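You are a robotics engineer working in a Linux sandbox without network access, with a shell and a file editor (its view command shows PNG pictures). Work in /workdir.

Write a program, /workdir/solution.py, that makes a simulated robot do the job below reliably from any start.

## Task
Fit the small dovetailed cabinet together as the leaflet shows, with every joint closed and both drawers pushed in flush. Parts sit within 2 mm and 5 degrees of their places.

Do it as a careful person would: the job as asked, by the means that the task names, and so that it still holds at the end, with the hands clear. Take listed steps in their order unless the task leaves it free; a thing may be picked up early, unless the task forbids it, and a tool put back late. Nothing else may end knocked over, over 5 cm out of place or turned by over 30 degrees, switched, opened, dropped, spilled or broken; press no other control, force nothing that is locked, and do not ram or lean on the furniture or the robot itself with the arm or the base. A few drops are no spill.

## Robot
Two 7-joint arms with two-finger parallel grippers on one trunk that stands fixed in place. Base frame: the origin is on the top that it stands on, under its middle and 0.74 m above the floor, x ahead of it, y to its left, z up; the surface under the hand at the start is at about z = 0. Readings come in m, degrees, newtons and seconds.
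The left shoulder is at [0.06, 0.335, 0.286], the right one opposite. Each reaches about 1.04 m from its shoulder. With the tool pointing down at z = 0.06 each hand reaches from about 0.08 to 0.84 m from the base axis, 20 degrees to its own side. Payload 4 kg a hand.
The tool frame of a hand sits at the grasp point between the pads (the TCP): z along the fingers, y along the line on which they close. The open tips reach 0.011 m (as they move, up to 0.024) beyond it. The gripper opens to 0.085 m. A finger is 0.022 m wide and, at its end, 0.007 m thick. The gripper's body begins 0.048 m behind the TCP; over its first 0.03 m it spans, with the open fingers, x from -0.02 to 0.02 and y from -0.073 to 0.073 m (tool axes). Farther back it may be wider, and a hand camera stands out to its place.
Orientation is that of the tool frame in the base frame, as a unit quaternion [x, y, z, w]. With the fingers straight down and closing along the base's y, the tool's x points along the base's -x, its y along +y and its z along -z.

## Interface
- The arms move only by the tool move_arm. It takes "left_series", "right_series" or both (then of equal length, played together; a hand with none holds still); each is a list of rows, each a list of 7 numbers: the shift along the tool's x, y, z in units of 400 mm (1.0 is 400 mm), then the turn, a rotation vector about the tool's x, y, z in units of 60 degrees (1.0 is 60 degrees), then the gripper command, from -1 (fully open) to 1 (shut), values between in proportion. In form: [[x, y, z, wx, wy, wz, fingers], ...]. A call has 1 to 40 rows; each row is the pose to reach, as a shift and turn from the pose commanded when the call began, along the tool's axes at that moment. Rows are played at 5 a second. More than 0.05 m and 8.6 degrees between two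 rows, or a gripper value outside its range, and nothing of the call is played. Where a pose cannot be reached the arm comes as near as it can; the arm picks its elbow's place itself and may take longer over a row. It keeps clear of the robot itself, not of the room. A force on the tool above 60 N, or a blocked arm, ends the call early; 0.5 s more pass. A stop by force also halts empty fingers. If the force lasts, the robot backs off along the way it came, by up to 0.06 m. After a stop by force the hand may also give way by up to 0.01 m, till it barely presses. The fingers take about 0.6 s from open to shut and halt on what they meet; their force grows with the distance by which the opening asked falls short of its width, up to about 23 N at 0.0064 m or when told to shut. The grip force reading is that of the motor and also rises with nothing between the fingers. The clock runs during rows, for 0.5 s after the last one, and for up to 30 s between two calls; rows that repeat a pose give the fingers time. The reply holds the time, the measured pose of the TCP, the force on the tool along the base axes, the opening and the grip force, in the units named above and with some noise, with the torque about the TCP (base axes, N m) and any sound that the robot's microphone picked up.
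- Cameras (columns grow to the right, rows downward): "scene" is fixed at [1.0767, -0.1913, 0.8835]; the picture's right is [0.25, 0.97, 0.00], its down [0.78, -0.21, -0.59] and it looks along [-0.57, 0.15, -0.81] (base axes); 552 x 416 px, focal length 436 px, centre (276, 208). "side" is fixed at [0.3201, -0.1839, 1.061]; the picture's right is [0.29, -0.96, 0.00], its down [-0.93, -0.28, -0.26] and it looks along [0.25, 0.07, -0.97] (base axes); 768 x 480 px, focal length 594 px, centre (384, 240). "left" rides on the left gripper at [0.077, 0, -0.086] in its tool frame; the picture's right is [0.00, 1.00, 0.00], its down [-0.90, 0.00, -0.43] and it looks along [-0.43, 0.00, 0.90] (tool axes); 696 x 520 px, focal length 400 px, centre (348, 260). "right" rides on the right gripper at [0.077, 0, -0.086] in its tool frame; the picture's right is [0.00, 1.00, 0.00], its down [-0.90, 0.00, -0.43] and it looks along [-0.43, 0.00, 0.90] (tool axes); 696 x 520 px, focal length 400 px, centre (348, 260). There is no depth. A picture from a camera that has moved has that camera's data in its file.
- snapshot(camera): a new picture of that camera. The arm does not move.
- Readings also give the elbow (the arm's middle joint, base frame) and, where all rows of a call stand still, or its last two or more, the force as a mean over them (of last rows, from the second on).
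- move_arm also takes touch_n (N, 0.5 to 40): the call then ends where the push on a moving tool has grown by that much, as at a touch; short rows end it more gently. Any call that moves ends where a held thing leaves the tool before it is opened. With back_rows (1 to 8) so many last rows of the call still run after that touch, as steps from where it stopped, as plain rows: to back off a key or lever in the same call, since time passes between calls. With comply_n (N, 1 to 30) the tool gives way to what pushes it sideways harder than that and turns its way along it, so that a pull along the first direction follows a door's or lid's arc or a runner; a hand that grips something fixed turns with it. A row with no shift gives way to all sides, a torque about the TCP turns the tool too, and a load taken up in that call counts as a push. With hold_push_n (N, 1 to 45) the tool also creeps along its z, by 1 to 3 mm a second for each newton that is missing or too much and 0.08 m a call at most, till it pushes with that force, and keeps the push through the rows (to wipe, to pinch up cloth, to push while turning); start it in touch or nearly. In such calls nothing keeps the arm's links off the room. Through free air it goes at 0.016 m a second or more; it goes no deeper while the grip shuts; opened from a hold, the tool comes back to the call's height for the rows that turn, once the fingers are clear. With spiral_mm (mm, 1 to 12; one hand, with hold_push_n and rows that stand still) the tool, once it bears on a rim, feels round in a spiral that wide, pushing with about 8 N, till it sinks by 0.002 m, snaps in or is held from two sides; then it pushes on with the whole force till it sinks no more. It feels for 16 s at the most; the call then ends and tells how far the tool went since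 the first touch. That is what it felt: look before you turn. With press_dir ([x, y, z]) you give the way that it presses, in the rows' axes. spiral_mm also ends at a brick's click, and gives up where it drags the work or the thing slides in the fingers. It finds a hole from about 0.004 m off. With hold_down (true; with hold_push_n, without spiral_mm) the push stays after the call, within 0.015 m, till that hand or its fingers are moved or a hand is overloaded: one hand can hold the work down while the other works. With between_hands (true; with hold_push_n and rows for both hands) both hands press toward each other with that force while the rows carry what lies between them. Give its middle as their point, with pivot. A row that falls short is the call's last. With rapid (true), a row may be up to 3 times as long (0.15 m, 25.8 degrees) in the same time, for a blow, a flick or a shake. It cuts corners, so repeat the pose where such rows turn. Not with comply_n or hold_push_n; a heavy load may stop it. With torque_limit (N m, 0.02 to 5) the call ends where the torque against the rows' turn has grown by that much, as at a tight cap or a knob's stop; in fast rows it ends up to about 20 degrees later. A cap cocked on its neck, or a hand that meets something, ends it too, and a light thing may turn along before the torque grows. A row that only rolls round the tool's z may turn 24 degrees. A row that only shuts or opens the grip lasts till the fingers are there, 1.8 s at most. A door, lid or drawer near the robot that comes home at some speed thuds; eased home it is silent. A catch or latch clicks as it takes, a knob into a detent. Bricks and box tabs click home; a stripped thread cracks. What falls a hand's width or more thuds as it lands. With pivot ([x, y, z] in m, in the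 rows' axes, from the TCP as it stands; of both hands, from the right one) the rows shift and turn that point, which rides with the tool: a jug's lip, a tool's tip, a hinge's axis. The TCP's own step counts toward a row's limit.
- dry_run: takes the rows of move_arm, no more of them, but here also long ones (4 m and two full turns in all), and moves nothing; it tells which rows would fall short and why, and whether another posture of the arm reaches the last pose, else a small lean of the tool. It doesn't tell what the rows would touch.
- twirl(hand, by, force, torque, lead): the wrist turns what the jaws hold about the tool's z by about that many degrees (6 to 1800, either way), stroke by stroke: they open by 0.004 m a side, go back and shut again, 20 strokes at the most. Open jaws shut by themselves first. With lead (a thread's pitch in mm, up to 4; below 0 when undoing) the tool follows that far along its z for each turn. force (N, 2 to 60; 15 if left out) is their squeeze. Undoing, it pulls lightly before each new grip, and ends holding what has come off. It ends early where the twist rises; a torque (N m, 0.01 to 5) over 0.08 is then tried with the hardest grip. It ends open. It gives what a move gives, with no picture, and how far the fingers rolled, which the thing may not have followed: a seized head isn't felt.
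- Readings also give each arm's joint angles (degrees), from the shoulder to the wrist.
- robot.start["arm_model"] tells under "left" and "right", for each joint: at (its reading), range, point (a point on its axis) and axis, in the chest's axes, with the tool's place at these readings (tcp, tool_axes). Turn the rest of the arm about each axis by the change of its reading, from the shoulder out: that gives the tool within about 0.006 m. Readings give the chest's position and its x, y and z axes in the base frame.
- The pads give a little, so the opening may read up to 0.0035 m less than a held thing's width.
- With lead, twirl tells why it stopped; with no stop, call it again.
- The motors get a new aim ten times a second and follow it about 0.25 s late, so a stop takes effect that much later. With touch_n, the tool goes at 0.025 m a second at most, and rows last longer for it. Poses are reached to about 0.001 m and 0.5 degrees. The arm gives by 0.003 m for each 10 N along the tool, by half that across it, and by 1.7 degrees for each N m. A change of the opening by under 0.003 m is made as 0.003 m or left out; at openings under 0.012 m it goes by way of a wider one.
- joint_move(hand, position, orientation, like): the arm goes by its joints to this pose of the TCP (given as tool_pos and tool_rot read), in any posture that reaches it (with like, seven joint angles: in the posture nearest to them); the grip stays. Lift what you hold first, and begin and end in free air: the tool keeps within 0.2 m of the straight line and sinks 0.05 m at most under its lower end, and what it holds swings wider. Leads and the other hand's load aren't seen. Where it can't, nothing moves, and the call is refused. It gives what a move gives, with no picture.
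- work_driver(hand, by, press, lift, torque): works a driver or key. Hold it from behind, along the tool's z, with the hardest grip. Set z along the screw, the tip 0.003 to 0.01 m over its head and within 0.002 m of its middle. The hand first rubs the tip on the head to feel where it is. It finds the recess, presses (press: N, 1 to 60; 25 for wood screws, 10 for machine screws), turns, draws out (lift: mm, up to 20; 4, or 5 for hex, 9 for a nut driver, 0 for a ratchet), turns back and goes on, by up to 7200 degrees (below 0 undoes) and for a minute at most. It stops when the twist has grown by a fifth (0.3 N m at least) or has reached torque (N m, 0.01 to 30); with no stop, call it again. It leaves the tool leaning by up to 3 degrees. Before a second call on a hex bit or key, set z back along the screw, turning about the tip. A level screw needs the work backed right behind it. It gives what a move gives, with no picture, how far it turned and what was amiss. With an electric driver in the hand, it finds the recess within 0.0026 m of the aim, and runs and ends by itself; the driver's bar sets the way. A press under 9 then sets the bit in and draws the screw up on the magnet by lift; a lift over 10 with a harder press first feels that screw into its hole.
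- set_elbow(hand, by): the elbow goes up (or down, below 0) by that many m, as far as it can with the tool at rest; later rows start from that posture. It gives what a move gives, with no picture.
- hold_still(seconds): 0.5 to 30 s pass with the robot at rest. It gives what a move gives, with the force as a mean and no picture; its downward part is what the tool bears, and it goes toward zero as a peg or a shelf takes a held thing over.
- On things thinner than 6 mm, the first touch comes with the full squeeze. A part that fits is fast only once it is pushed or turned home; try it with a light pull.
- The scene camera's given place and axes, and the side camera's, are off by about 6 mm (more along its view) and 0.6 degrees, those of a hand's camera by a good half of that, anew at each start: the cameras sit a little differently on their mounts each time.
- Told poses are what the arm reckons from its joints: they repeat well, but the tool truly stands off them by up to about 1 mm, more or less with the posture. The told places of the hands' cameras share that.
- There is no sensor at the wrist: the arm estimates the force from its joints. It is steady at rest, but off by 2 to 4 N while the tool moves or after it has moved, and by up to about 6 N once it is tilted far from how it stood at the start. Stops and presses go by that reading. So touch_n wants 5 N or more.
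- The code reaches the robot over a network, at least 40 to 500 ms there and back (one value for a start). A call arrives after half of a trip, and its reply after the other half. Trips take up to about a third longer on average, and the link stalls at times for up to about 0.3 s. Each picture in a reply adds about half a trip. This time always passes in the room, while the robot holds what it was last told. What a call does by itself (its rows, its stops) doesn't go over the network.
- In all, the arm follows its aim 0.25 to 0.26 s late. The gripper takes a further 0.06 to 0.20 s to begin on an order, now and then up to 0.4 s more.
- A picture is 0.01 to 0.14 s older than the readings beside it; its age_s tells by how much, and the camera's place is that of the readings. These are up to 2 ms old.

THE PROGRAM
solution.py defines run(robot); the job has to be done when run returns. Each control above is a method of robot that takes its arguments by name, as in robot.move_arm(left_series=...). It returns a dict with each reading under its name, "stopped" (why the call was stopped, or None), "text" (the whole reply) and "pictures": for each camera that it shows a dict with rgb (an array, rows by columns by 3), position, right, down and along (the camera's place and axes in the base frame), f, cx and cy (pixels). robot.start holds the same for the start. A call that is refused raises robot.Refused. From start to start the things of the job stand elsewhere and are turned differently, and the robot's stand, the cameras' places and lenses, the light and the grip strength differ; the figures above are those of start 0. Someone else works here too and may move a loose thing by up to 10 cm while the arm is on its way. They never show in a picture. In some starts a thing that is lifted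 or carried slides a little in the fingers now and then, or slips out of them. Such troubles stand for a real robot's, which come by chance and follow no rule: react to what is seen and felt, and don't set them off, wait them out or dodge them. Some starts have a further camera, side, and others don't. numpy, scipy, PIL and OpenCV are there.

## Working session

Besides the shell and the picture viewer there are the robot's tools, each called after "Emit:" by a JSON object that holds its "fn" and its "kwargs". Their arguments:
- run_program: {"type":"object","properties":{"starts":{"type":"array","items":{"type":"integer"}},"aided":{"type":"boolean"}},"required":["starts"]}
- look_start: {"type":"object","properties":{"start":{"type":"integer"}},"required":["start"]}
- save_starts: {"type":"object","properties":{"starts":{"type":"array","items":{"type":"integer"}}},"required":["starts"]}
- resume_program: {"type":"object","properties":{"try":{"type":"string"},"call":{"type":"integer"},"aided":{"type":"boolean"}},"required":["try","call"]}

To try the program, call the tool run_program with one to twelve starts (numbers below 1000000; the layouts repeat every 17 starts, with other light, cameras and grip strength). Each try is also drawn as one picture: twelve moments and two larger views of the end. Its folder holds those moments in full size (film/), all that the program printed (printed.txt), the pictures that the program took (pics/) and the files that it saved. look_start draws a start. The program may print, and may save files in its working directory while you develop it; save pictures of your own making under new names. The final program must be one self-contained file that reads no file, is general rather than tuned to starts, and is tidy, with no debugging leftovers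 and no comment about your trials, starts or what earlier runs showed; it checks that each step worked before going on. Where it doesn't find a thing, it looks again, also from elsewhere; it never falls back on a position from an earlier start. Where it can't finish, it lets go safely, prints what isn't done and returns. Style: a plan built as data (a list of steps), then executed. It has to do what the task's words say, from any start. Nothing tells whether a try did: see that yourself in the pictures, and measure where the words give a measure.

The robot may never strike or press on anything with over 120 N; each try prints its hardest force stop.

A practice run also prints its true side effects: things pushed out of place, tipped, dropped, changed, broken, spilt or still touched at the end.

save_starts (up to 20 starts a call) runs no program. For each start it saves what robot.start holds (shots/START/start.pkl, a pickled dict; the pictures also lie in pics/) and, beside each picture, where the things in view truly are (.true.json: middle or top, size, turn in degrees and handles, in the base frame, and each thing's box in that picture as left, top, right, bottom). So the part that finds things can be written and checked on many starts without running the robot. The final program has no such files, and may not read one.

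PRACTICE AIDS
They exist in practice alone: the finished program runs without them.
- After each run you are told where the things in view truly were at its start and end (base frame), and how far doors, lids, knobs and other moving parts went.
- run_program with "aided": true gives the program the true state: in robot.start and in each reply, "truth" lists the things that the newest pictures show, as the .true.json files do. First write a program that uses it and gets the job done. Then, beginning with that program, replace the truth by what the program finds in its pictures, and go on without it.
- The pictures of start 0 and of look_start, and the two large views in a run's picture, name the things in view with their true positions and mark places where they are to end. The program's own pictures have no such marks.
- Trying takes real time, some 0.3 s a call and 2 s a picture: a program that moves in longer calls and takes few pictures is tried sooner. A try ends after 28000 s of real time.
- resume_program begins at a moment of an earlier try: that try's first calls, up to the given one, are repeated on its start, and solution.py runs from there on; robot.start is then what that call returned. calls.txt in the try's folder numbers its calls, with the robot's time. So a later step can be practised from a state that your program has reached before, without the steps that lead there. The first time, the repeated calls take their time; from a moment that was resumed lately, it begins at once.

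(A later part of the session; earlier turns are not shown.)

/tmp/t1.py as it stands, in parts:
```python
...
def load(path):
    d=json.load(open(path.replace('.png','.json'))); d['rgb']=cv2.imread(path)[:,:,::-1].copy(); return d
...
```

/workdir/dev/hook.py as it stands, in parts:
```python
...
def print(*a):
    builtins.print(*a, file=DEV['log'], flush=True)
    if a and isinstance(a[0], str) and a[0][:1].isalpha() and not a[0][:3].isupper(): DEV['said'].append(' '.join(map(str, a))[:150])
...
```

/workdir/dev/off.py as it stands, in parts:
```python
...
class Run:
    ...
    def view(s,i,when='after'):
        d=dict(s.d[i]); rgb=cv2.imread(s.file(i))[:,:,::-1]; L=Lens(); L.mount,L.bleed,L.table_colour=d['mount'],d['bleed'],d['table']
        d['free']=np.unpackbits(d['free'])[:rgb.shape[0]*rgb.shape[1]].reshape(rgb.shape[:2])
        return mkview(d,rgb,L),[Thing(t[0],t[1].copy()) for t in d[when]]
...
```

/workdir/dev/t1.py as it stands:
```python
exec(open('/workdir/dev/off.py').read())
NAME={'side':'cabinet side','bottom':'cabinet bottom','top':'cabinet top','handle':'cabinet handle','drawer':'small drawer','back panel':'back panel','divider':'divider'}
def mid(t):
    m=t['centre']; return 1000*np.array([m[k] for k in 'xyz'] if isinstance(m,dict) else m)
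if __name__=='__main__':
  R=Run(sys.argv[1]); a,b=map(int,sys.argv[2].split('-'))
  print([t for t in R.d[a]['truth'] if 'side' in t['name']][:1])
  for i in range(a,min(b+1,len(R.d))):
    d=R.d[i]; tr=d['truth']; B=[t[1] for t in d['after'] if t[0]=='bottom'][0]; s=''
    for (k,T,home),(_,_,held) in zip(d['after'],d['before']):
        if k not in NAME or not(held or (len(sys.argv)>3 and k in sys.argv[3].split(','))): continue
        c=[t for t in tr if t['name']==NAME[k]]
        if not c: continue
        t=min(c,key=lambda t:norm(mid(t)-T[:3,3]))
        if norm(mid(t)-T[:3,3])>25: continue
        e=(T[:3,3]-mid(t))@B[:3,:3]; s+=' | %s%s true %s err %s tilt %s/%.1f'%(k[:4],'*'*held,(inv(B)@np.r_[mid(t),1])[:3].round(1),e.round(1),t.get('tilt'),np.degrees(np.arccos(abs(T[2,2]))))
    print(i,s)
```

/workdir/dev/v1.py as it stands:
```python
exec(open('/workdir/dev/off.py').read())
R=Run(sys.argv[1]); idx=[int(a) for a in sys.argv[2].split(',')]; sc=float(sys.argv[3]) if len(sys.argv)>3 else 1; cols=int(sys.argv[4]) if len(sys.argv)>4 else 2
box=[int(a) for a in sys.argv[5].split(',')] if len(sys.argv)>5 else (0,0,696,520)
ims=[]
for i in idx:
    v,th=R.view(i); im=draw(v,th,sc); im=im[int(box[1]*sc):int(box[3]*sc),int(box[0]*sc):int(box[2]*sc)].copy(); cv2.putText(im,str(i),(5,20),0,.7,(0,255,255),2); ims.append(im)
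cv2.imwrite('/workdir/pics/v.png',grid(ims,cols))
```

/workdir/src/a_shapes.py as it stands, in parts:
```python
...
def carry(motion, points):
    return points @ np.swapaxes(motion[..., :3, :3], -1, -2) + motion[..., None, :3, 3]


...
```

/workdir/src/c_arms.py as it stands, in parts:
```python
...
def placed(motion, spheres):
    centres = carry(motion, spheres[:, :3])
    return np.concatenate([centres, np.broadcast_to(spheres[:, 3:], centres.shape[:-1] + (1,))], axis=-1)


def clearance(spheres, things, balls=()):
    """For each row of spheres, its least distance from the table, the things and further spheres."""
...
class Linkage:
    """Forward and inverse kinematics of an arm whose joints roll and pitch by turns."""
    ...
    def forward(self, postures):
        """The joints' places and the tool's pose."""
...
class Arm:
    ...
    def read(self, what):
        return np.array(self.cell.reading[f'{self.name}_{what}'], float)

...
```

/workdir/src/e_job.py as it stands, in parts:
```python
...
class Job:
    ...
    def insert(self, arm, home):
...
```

View /workdir/pics/v.png

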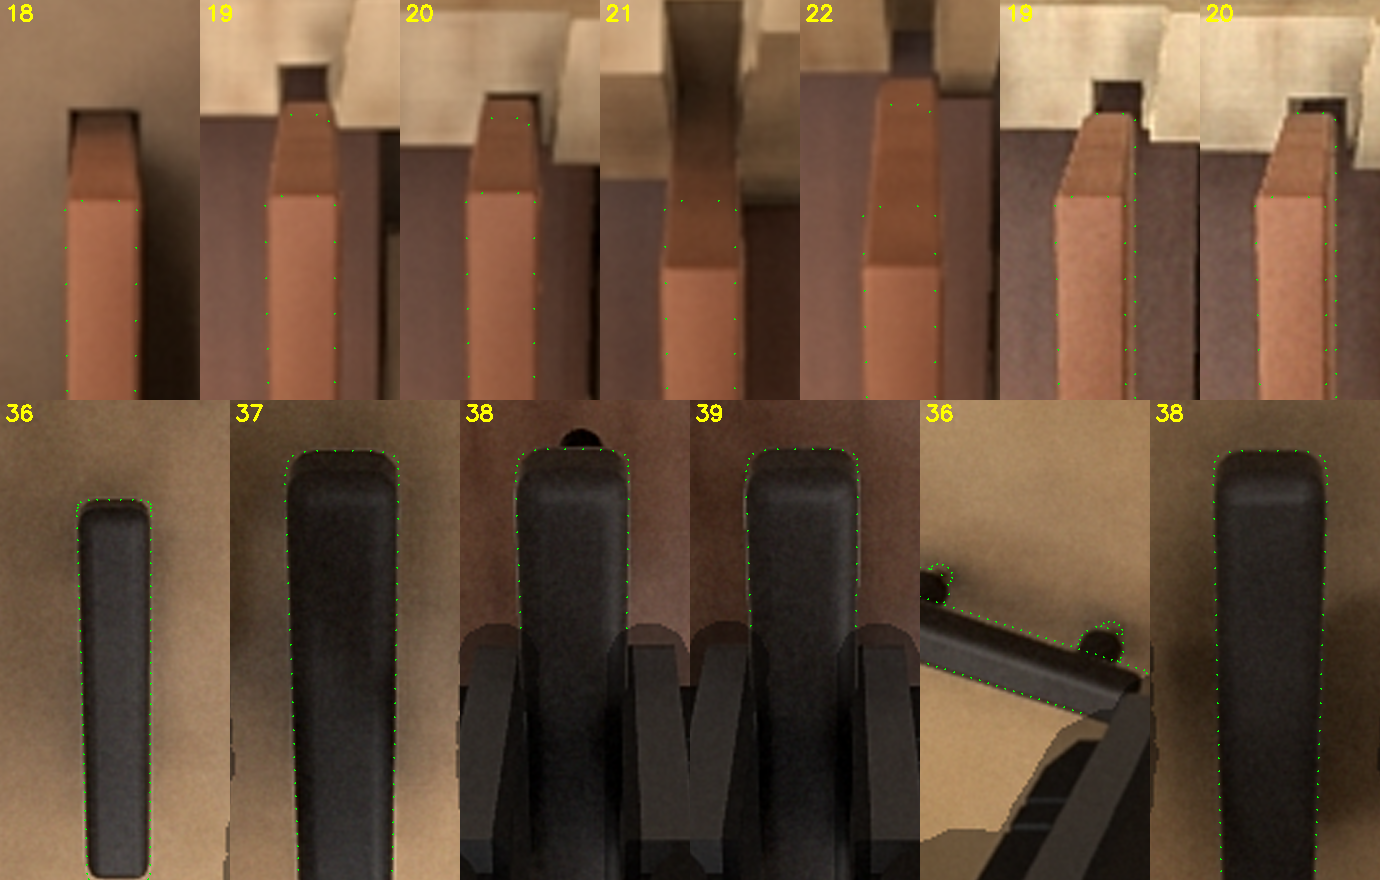

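```bash
cd /workdir && awk '/set the right drawer/{p=1} p' runs/012_start6/log.txt | cut -c1-175 | sed 's/the force on the tool changed.*//' | sed -n 12,36p; grep -A22 'push the right' runs/012_start2/log.txt | cut -c1-150 | tail -18;  python3 dev/t1.py 012_start6 48-56 'bottom,top,side,divider' | sed 's/err \[[^]]*\]//g' | cut -c1-330
```

```text
  #191 r move_  [ 200.5 -195.7   98.6] F [-0.7 -0.7 -1.6] w 54.8 t 331  
  #192 r joint  [268.   10.6 140.4] q [ 60.  25. -20. 117.  44.  46.  20.] dq 1 w 54.8 t 333  
  #193 r joint  [193.2  38.6  53.7] q [ 78.  38. -17. 121.  62.  42.  34.] dq 1 w 55.2 t 335  
  #194 r look 56 [-0.17  0.03  0.35]
     observe rel [ 32.17 -81.73  26.87   5.84   0.1    0.41] grip [-12.26  -0.25  19.85] jig [294.6   69.9    0.7   -0.    -0.07 -90.25] grade 0.14 0.53
  #195 r move_  [193.3  38.9  53.9] F [-1.5 -0.4  0.4] w 55.2 t 337  
  #196 r move_ {'touch_n': 9} [207.6  38.5  50. ] F [-4.  -0.3  0.1] w 55.2 t 339  
  #197 r look 57 [-0.07  0.09  0.25]
     observe rel [ 32.24 -67.12  23.03   5.68  -0.07   0.09] grip [-12.54  -0.53  20.13] jig [294.74  69.81   0.69   0.08  -0.1  -89.98] grade 0.16 0.60
  #198 r move_  [207.7  38.6  50. ] F [-3.7 -0.3 -0.4] w 55.2 t 341  
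  #199 r move_ {'touch_n': 9} [215.4  39.2  50.5] F [-4.2 -1.3 -0.5] w 55.2 t 343  
  #200 r move_ {'touch_n': 9} [215.3  39.4  49. ] F [-4.2 -2.   3.4] w 55.2 t 344  
  #201 r move_ {'touch_n': 9} [222.   38.9  53.1] F [-2.9 -1.3 -0.2] w 55.2 t 348  
  #202 r move_ {'touch_n': 9} [232.9  38.7  54.2] F [-3.4 -1.8  1.9] w 55.2 t 352 STOP stopped in row 15 (right hand): 
LEFT 8.10217720405883
  #203 r look 58 [-0.07  0.17  0.41]
     observe rel [ 30.62 -43.34  24.72   0.56  -0.11  -0.32] grip [-12.12  -0.55  19.79] jig [294.22  68.48   1.58   0.18   0.1  -89.85] grade 0.14 0.45
  #204 r move_ {'touch_n': 9} [207.6  37.8  51.5] F [-1.1 -1.   0.4] w 55.2 t 355  
  #205 r look 59 [ 0.06 -0.19  0.17]
     observe rel [ 33.13 -67.8   24.04   5.51   0.37   0.04] grip [-11.72  -0.64  20.18] jig [294.72  69.7    0.75   0.17  -0.05 -89.9 ] grade 0.17 0.58
  #206 r move_  [207.8  39.1  50.4] F [-1.1 -1.5  0.4] w 55.2 t 357  
  #207 r move_ {'touch_n': 9} [216.1  38.7  50.2] F [-2.3 -1.   0.3] w 55.2 t 359  
  #208 r move_ {'touch_n': 9} [215.8  38.9  49. ] F [-2.2 -1.4  2.1] w 55.2 t 360  
  #209 r move_ {'touch_n': 9} [222.2  38.7  53.2] F [-1.9 -1.5 -1.6] w 55.2 t 365  
  #210 r move_ {'touch_n': 9} [233.8  39.1  55. ] F [-2.9 -1.8 -0.5] w 55.2 t 368 STOP stopped in row 14 (right hand): 
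  #210 r move_  [216.8 -60.7  68.1] F [ 0.7 -1.3 -1.4] w 0.0 t 348  
  #211 r look 59 [-0.34  0.03  0.14]
PUSHED 3.2198615331519775 (array([ 0.57, -2.6 ,  0.17,  0.  ,  0.06, -0.13]), np.float64(0.31278781971940817)) 2.7260259251150387
  #212 r move_  [229.7 -61.4  58.1] F [ 0.9 -0.1 -0.3] w 0.0 t 350  
  #213 r move_ {'touch_n': 9} [235.7 -60.9  58.4] F [ 0.2 -0.9 -0.1] w 0.0 t 352  
  #214 r move_  [218.9 -60.3  68.7] F [0.  0.  0.5] w 0.0 t 354  
  #215 r look 60 [-0.24  0.08  0.04]
PUSHED 1.087531376618763 (array([ 0.45, -0.18,  0.11,  0.  ,  0.07, -0.29]), np.float64(0.3582501684513213)) 0.4419493077081711
  #216 r move_  [207.1 -60.8 132.6] F [-0.2 -0.6 -1.9] w 0.0 t 356  
===== set the left drawer in
TRANSFER None
Traceback (most recent call last):
  File "solution.py", line 1330, in run
    try: _run(robot)
         ~~~~^^^^^^^
  File "solution.py", line 1264, in run
    action(job, *arguments)
    ~~~~~~^^^^^^^^^^^^^^^^^
[{'name': 'cabinet side', 'centre': [0.295, 0.136, 0.039], 'size': [0.01, 0.06, 0.059], 'yaw': 90.0, 'tilt': 180, 'foot_top_z': [0.009, 0.069]}]
48  | bott true [-0.   0.3 -0.2]  tilt 0/0.1 | side true [65.  -0.  24.7]  tilt 0/0.1 | side true [-65.    0.6  24.8]  tilt 180/0.1 | divi true [-0.  -5.7 24.8]  tilt 0/0.1 | top true [ 0.   0.3 49.8]  tilt 0/0.1 | hand* true [-2.9  0.3 76.8]  tilt 2/0.6
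49  | bott true [ 0.3  0.2 -0.3]  tilt 0/0.3 | side true [65.4 -0.1 24.4]  tilt 1/0.3 | side true [-64.6   0.6  25.1]  tilt 179/0.3 | divi true [ 0.3 -5.7 24.7]  tilt 0/0.3 | top true [-0.5  0.3 49.7]  tilt 0/0.3 | hand* true [-3.4  0.3 69.7]  tilt 2/0.5
50  | bott true [ 0.   0.3 -0.3]  tilt 0/0.1 | side true [65.1  0.1 24.6]  tilt 0/0.1 | side true [-64.9   0.6  24.8]  tilt 180/0.1 | divi true [ 0.  -5.7 24.7]  tilt 0/0.1 | top true [ 0.1  0.3 49.7]  tilt 0/0.1 | hand* true [-3.9  0.3 76.7]  tilt 2/0.2
51  | bott true [ 0.2  0.2 -0.1]  tilt 0/0.2 | side true [65.3 -0.1 24.7]  tilt 0/0.2 | side true [-64.7   0.5  25.1]  tilt 180/0.2 | divi true [ 0.2 -5.8 24.9]  tilt 0/0.2 | top true [ 0.3  0.2 49.9]  tilt 0/0.2 | hand* true [-3.6  0.2 69.9]  tilt 2/0.4
52  | bott true [ 0.   0.1 -0.2]  tilt 0/0.2 | side true [65.1 -0.2 24.5]  tilt 0/0.2 | side true [-64.9   0.5  25. ]  tilt 180/0.2 | divi true [ 0.1 -5.9 24.8]  tilt 0/0.2 | top true [ 0.2  0.1 49.8]  tilt 0/0.2 | hand* true [-3.7  1.2 69.8]  tilt 2/0.5
53  | bott true [ 0.3  0.2 -0.2]  tilt 0/0.0 | side true [65.3 -0.2 24.8]  tilt 0/0.0 | side true [-64.7   0.6  24.9]  tilt 180/0.0 | divi true [ 0.2 -5.8 24.8]  tilt 0/0.0 | top true [ 0.3  0.2 49.8]  tilt 0/0.0
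54  | bott true [ 0.3  0.2 -0.2]  tilt 0/0.0 | side true [65.3 -0.2 24.8]  tilt 0/0.0 | side true [-64.7   0.6  24.9]  tilt 180/0.0 | divi true [ 0.2 -5.8 24.8]  tilt 0/0.0 | top true [ 0.3  0.2 49.8]  tilt 0/0.0
55  | bott true [ 0.3  0.2 -0.2]  tilt 0/0.0 | side true [65.3 -0.2 24.8]  tilt 0/0.0 | side true [-64.7   0.6  24.9]  tilt 180/0.0 | divi true [ 0.2 -5.8 24.8]  tilt 0/0.0 | top true [ 0.3  0.2 49.8]  tilt 0/0.0
56  | bott true [-0.5  1.5 -0.7]  tilt 0/0.1 | side true [64.5  1.6 24.2]  tilt 0/0.1 | side true [-65.5   1.4  24.4]  tilt 180/0.1 | divi true [-0.5 -4.5 24.3]  tilt 0/0.1 | top true [-0.5  1.5 49.3]  tilt 0/0.1 | draw* true [ 31.6 -76.4  25.3]  tilt 53/5.9
```

```bash
cd /workdir && python3 dev/v1.py 012_start6 55,56,57,58 1 2 0,60,696,480; cp pics/v.png pics/v1.png;  python3 dev/v1.py 012_start2 54,59 1 2 0,60,696,480;  python3 -c "
import cv2,numpy as np
a,b=cv2.imread('pics/v1.png'),cv2.imread('pics/v.png'); cv2.imwrite('pics/v.png',np.vstack([a,b]))"; awk '/set the right drawer/{p=1} p' runs/012_start6/log.txt | cut -c1-175 | head -12; python3 dev/t1.py 012_start6 54-60 'drawer' | cut -c1-200
```

```text
===== set the right drawer in
TRANSFER (36, 'right', 'drawer', array([ 202., -213.,   20.]), 'grip', array([ -12.,    0.,   20.,  116., -116.,  -21.]), 55, 75.0)
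  #184 r move_  [295.5  71.2 172.8] F [-0.8 -0.9 -1.2] w 75.2 t 319  
  #185 r joint  [ 200.1 -172.2   95.2] q [ 45.  25. -23. 132.  25.  46.   4.] dq 0 w 75.2 t 322  
  #186 r look 54 [-0.14  0.17  0.14]
     measure drawer [ 200.88 -213.56   19.74    0.03   -0.38 -177.81] grade 0.83
  #187 r move_  [ 199.2 -181.7   71.1] F [-0.9  0.1 -0.4] w 75.2 t 324  
  #188 r move_ {'touch_n': 9} [ 200.1 -195.3   34. ] F [-0.4 -0.4  1.3] w 75.2 t 326  
  #189 r look 55 [-0.14  0.1   0.15]
     measure drawer [ 200.75 -213.77   19.81    0.15   -0.36 -177.87] grade 0.80
  #190 r move_  [ 200.1 -195.1   34.1] F [-0.4 -0.3  1.3] w 54.8 t 328  
  #191 r move_  [ 200.5 -195.7   98.6] F [-0.7 -0.7 -1.6] w 54.8 t 331  
[{'name': 'cabinet side', 'centre': [0.295, 0.136, 0.039], 'size': [0.01, 0.06, 0.059], 'yaw': 90.0, 'tilt': 180, 'foot_top_z': [0.009, 0.069]}]
54  | draw true [284.8 -95.3   5.7] err [-0.4 -0.1 -0.3] tilt 0/0.2 | draw true [ 253.1 -211.2    5.7] err [-1.8  0.6  1.5] tilt 0/0.1
55  | draw true [284.8 -95.3   5.7] err [-0.2 -0.3 -0.2] tilt 0/0.2 | draw true [ 253.1 -211.2    5.7] err [-1.8  0.6  1.5] tilt 0/0.1
56  | draw* true [ 31.6 -76.4  25.3] err [ 0.6 -5.3  1.5] tilt 53/5.9 | draw true [ 253.8 -209.1    5.3] err [-1.8  0.6  1.5] tilt 0/0.1
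57  | draw* true [ 31.2 -61.7  21.4] err [ 1.  -5.4  1.6] tilt 53/5.8 | draw true [ 252.8 -210.3    5.7] err [-1.8  0.6  1.5] tilt 0/0.1
58  | draw* true [ 29.8 -38.3  22.5] err [ 0.9 -5.   2.2] tilt 47/0.6 | draw true [ 251.1 -210.3    5.4] err [-1.8  0.6  1.5] tilt 0/0.1
59  | draw* true [ 32.  -61.8  23.4] err [ 1.1 -6.   0.6] tilt 53/5.7 | draw true [ 252.6 -210.5    6.1] err [-1.8  0.6  1.5] tilt 0/0.1
60  | draw* true [ 31.  -38.3  24.8] err [ 0.8 -5.6  2.1] tilt 47/0.8 | draw true [ 252.5 -211.1    7.4] err [-1.8  0.6  1.5] tilt 0/0.1
```

View /workdir/pics/v.png

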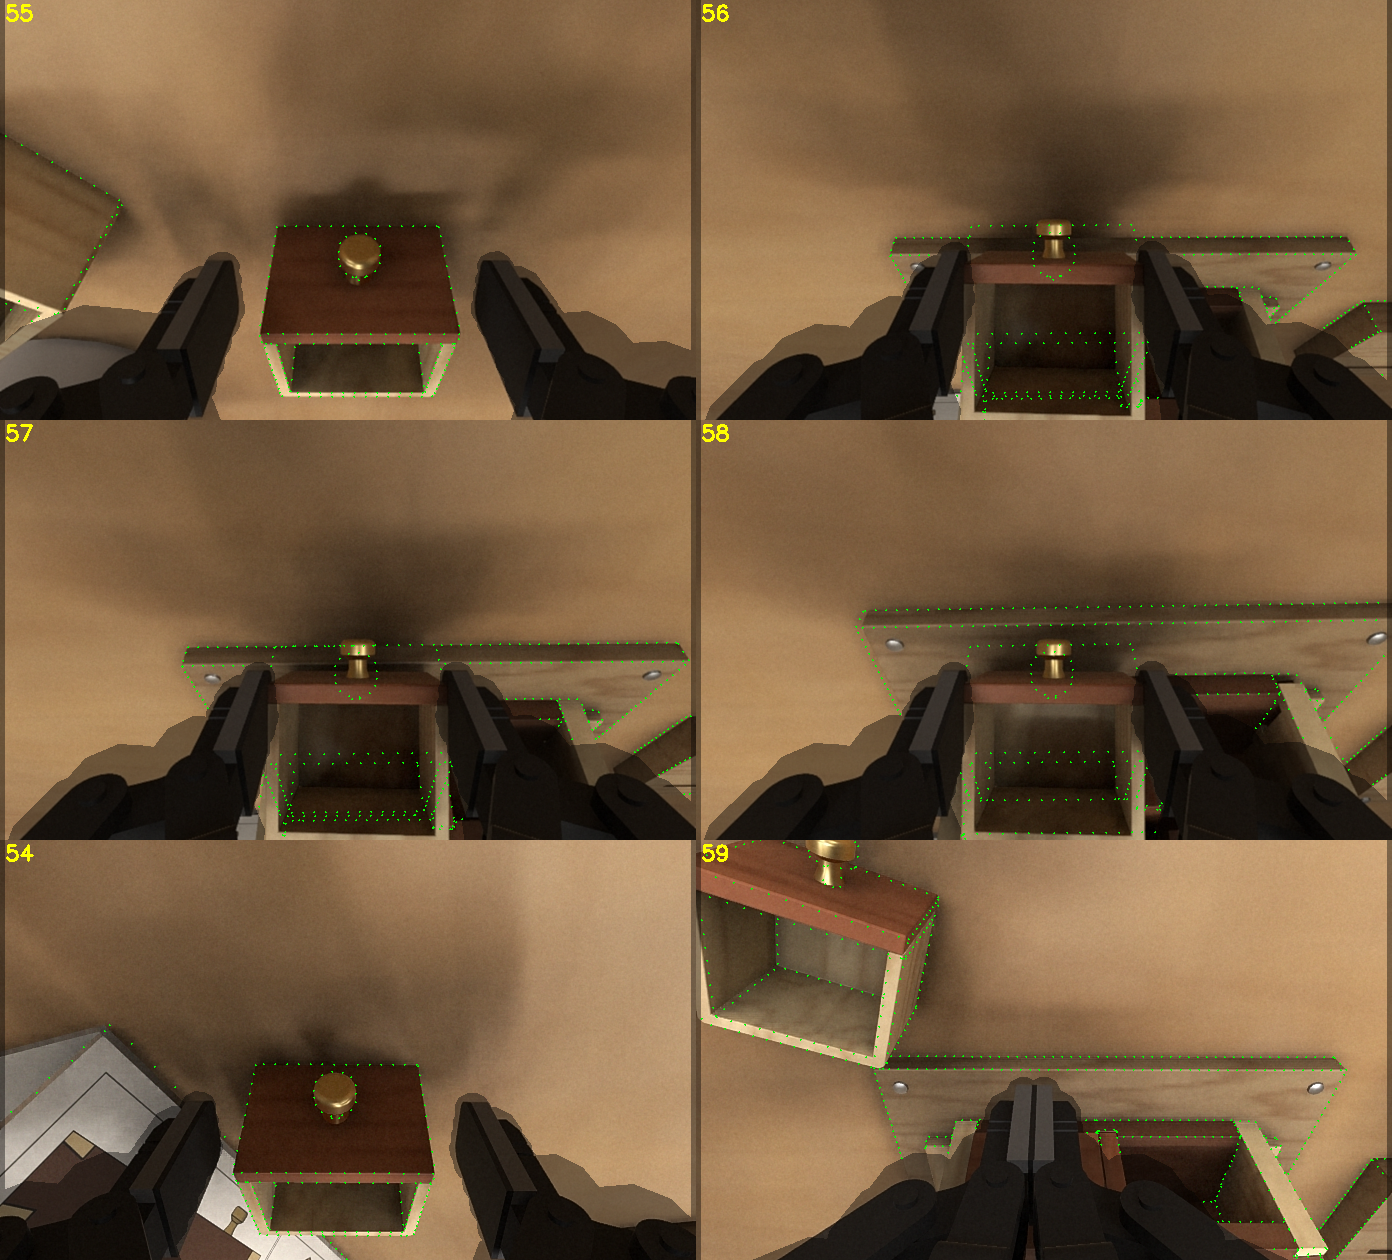

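```bash
cd /workdir && cat > dev/c1.py <<'EOF'
exec(open('/workdir/dev/off.py').read())
st=pickle.load(open('/workdir/shots/6/start.pkl','rb')); L=Linkage(st['arm_model']['right'],st['chest position'])
R=Run('012_start6'); v,th=R.view(56,'before'); dr=[t for t,b in zip(th,R.d[56]['before']) if b[2]][0]; grip=inv(v.hand)@dr.pose
pts=np.insert(carry(grip,dr.shape.edge),3,0,axis=1); oth=[t for t in th if t is not dr]
qs=[np.array(q,float) for q in ([45,20,-23,132,25,46,4],[60,25,-20,117,44,46,20],[78,38,-17,121,62,42,34])]
for s in np.linspace(0,1,11):
    T=L.forward(qs[1]+s*(qs[2]-qs[1]))[1]; T2=T.copy(); T2[:3,3]=np.array([268,10.6,140.4])*(1-s)+s*np.array([193.2,38.6,53.7])
    print('%.1f'%s,T[:3,3].round(),'joint %.0f'%clearance(placed(T,pts),oth),'straight %.0f'%clearance(placed(T2,pts),oth))
EOF
python3 dev/c1.py; grep -n '' runs/012_start6/calls.txt | sed -n 190,196p | cut -c1-250; ls runs/012_start6/film
```

```text
0.0 [267.  12. 141.] joint 24 straight 23
0.1 [261.  15. 133.] joint 15 straight 15
0.2 [255.  19. 124.] joint 6 straight 7
0.3 [248.  22. 115.] joint 3 straight 6
0.4 [241.  25. 107.] joint 2 straight 4
0.5 [233.  28.  98.] joint -3 straight -4
0.6 [226.  31.  90.] joint -5 straight -5
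0.7 [218.  33.  81.] joint -5 straight -4
0.8 [209.  35.  72.] joint 2 straight 3
0.9 [201.  37.  64.] joint 12 straight 13
1.0 [192.  38.  55.] joint 16 straight 15
190:190 328.5 s move_arm
191:191 331.3 s move_arm
192:192 333.3 s joint_move
193:193 335.2 s joint_move
194:194 335.6 s snapshot
195:195 337.1 s move_arm
196:196 338.9 s move_arm
00_0s.png
01_27s.png
02_54s.png
03_79s.png
04_100s.png
05_128s.png
06_166s.png
07_207s.png
08_261s.png
09_326s.png
10_405s.png
11_482s.png
```

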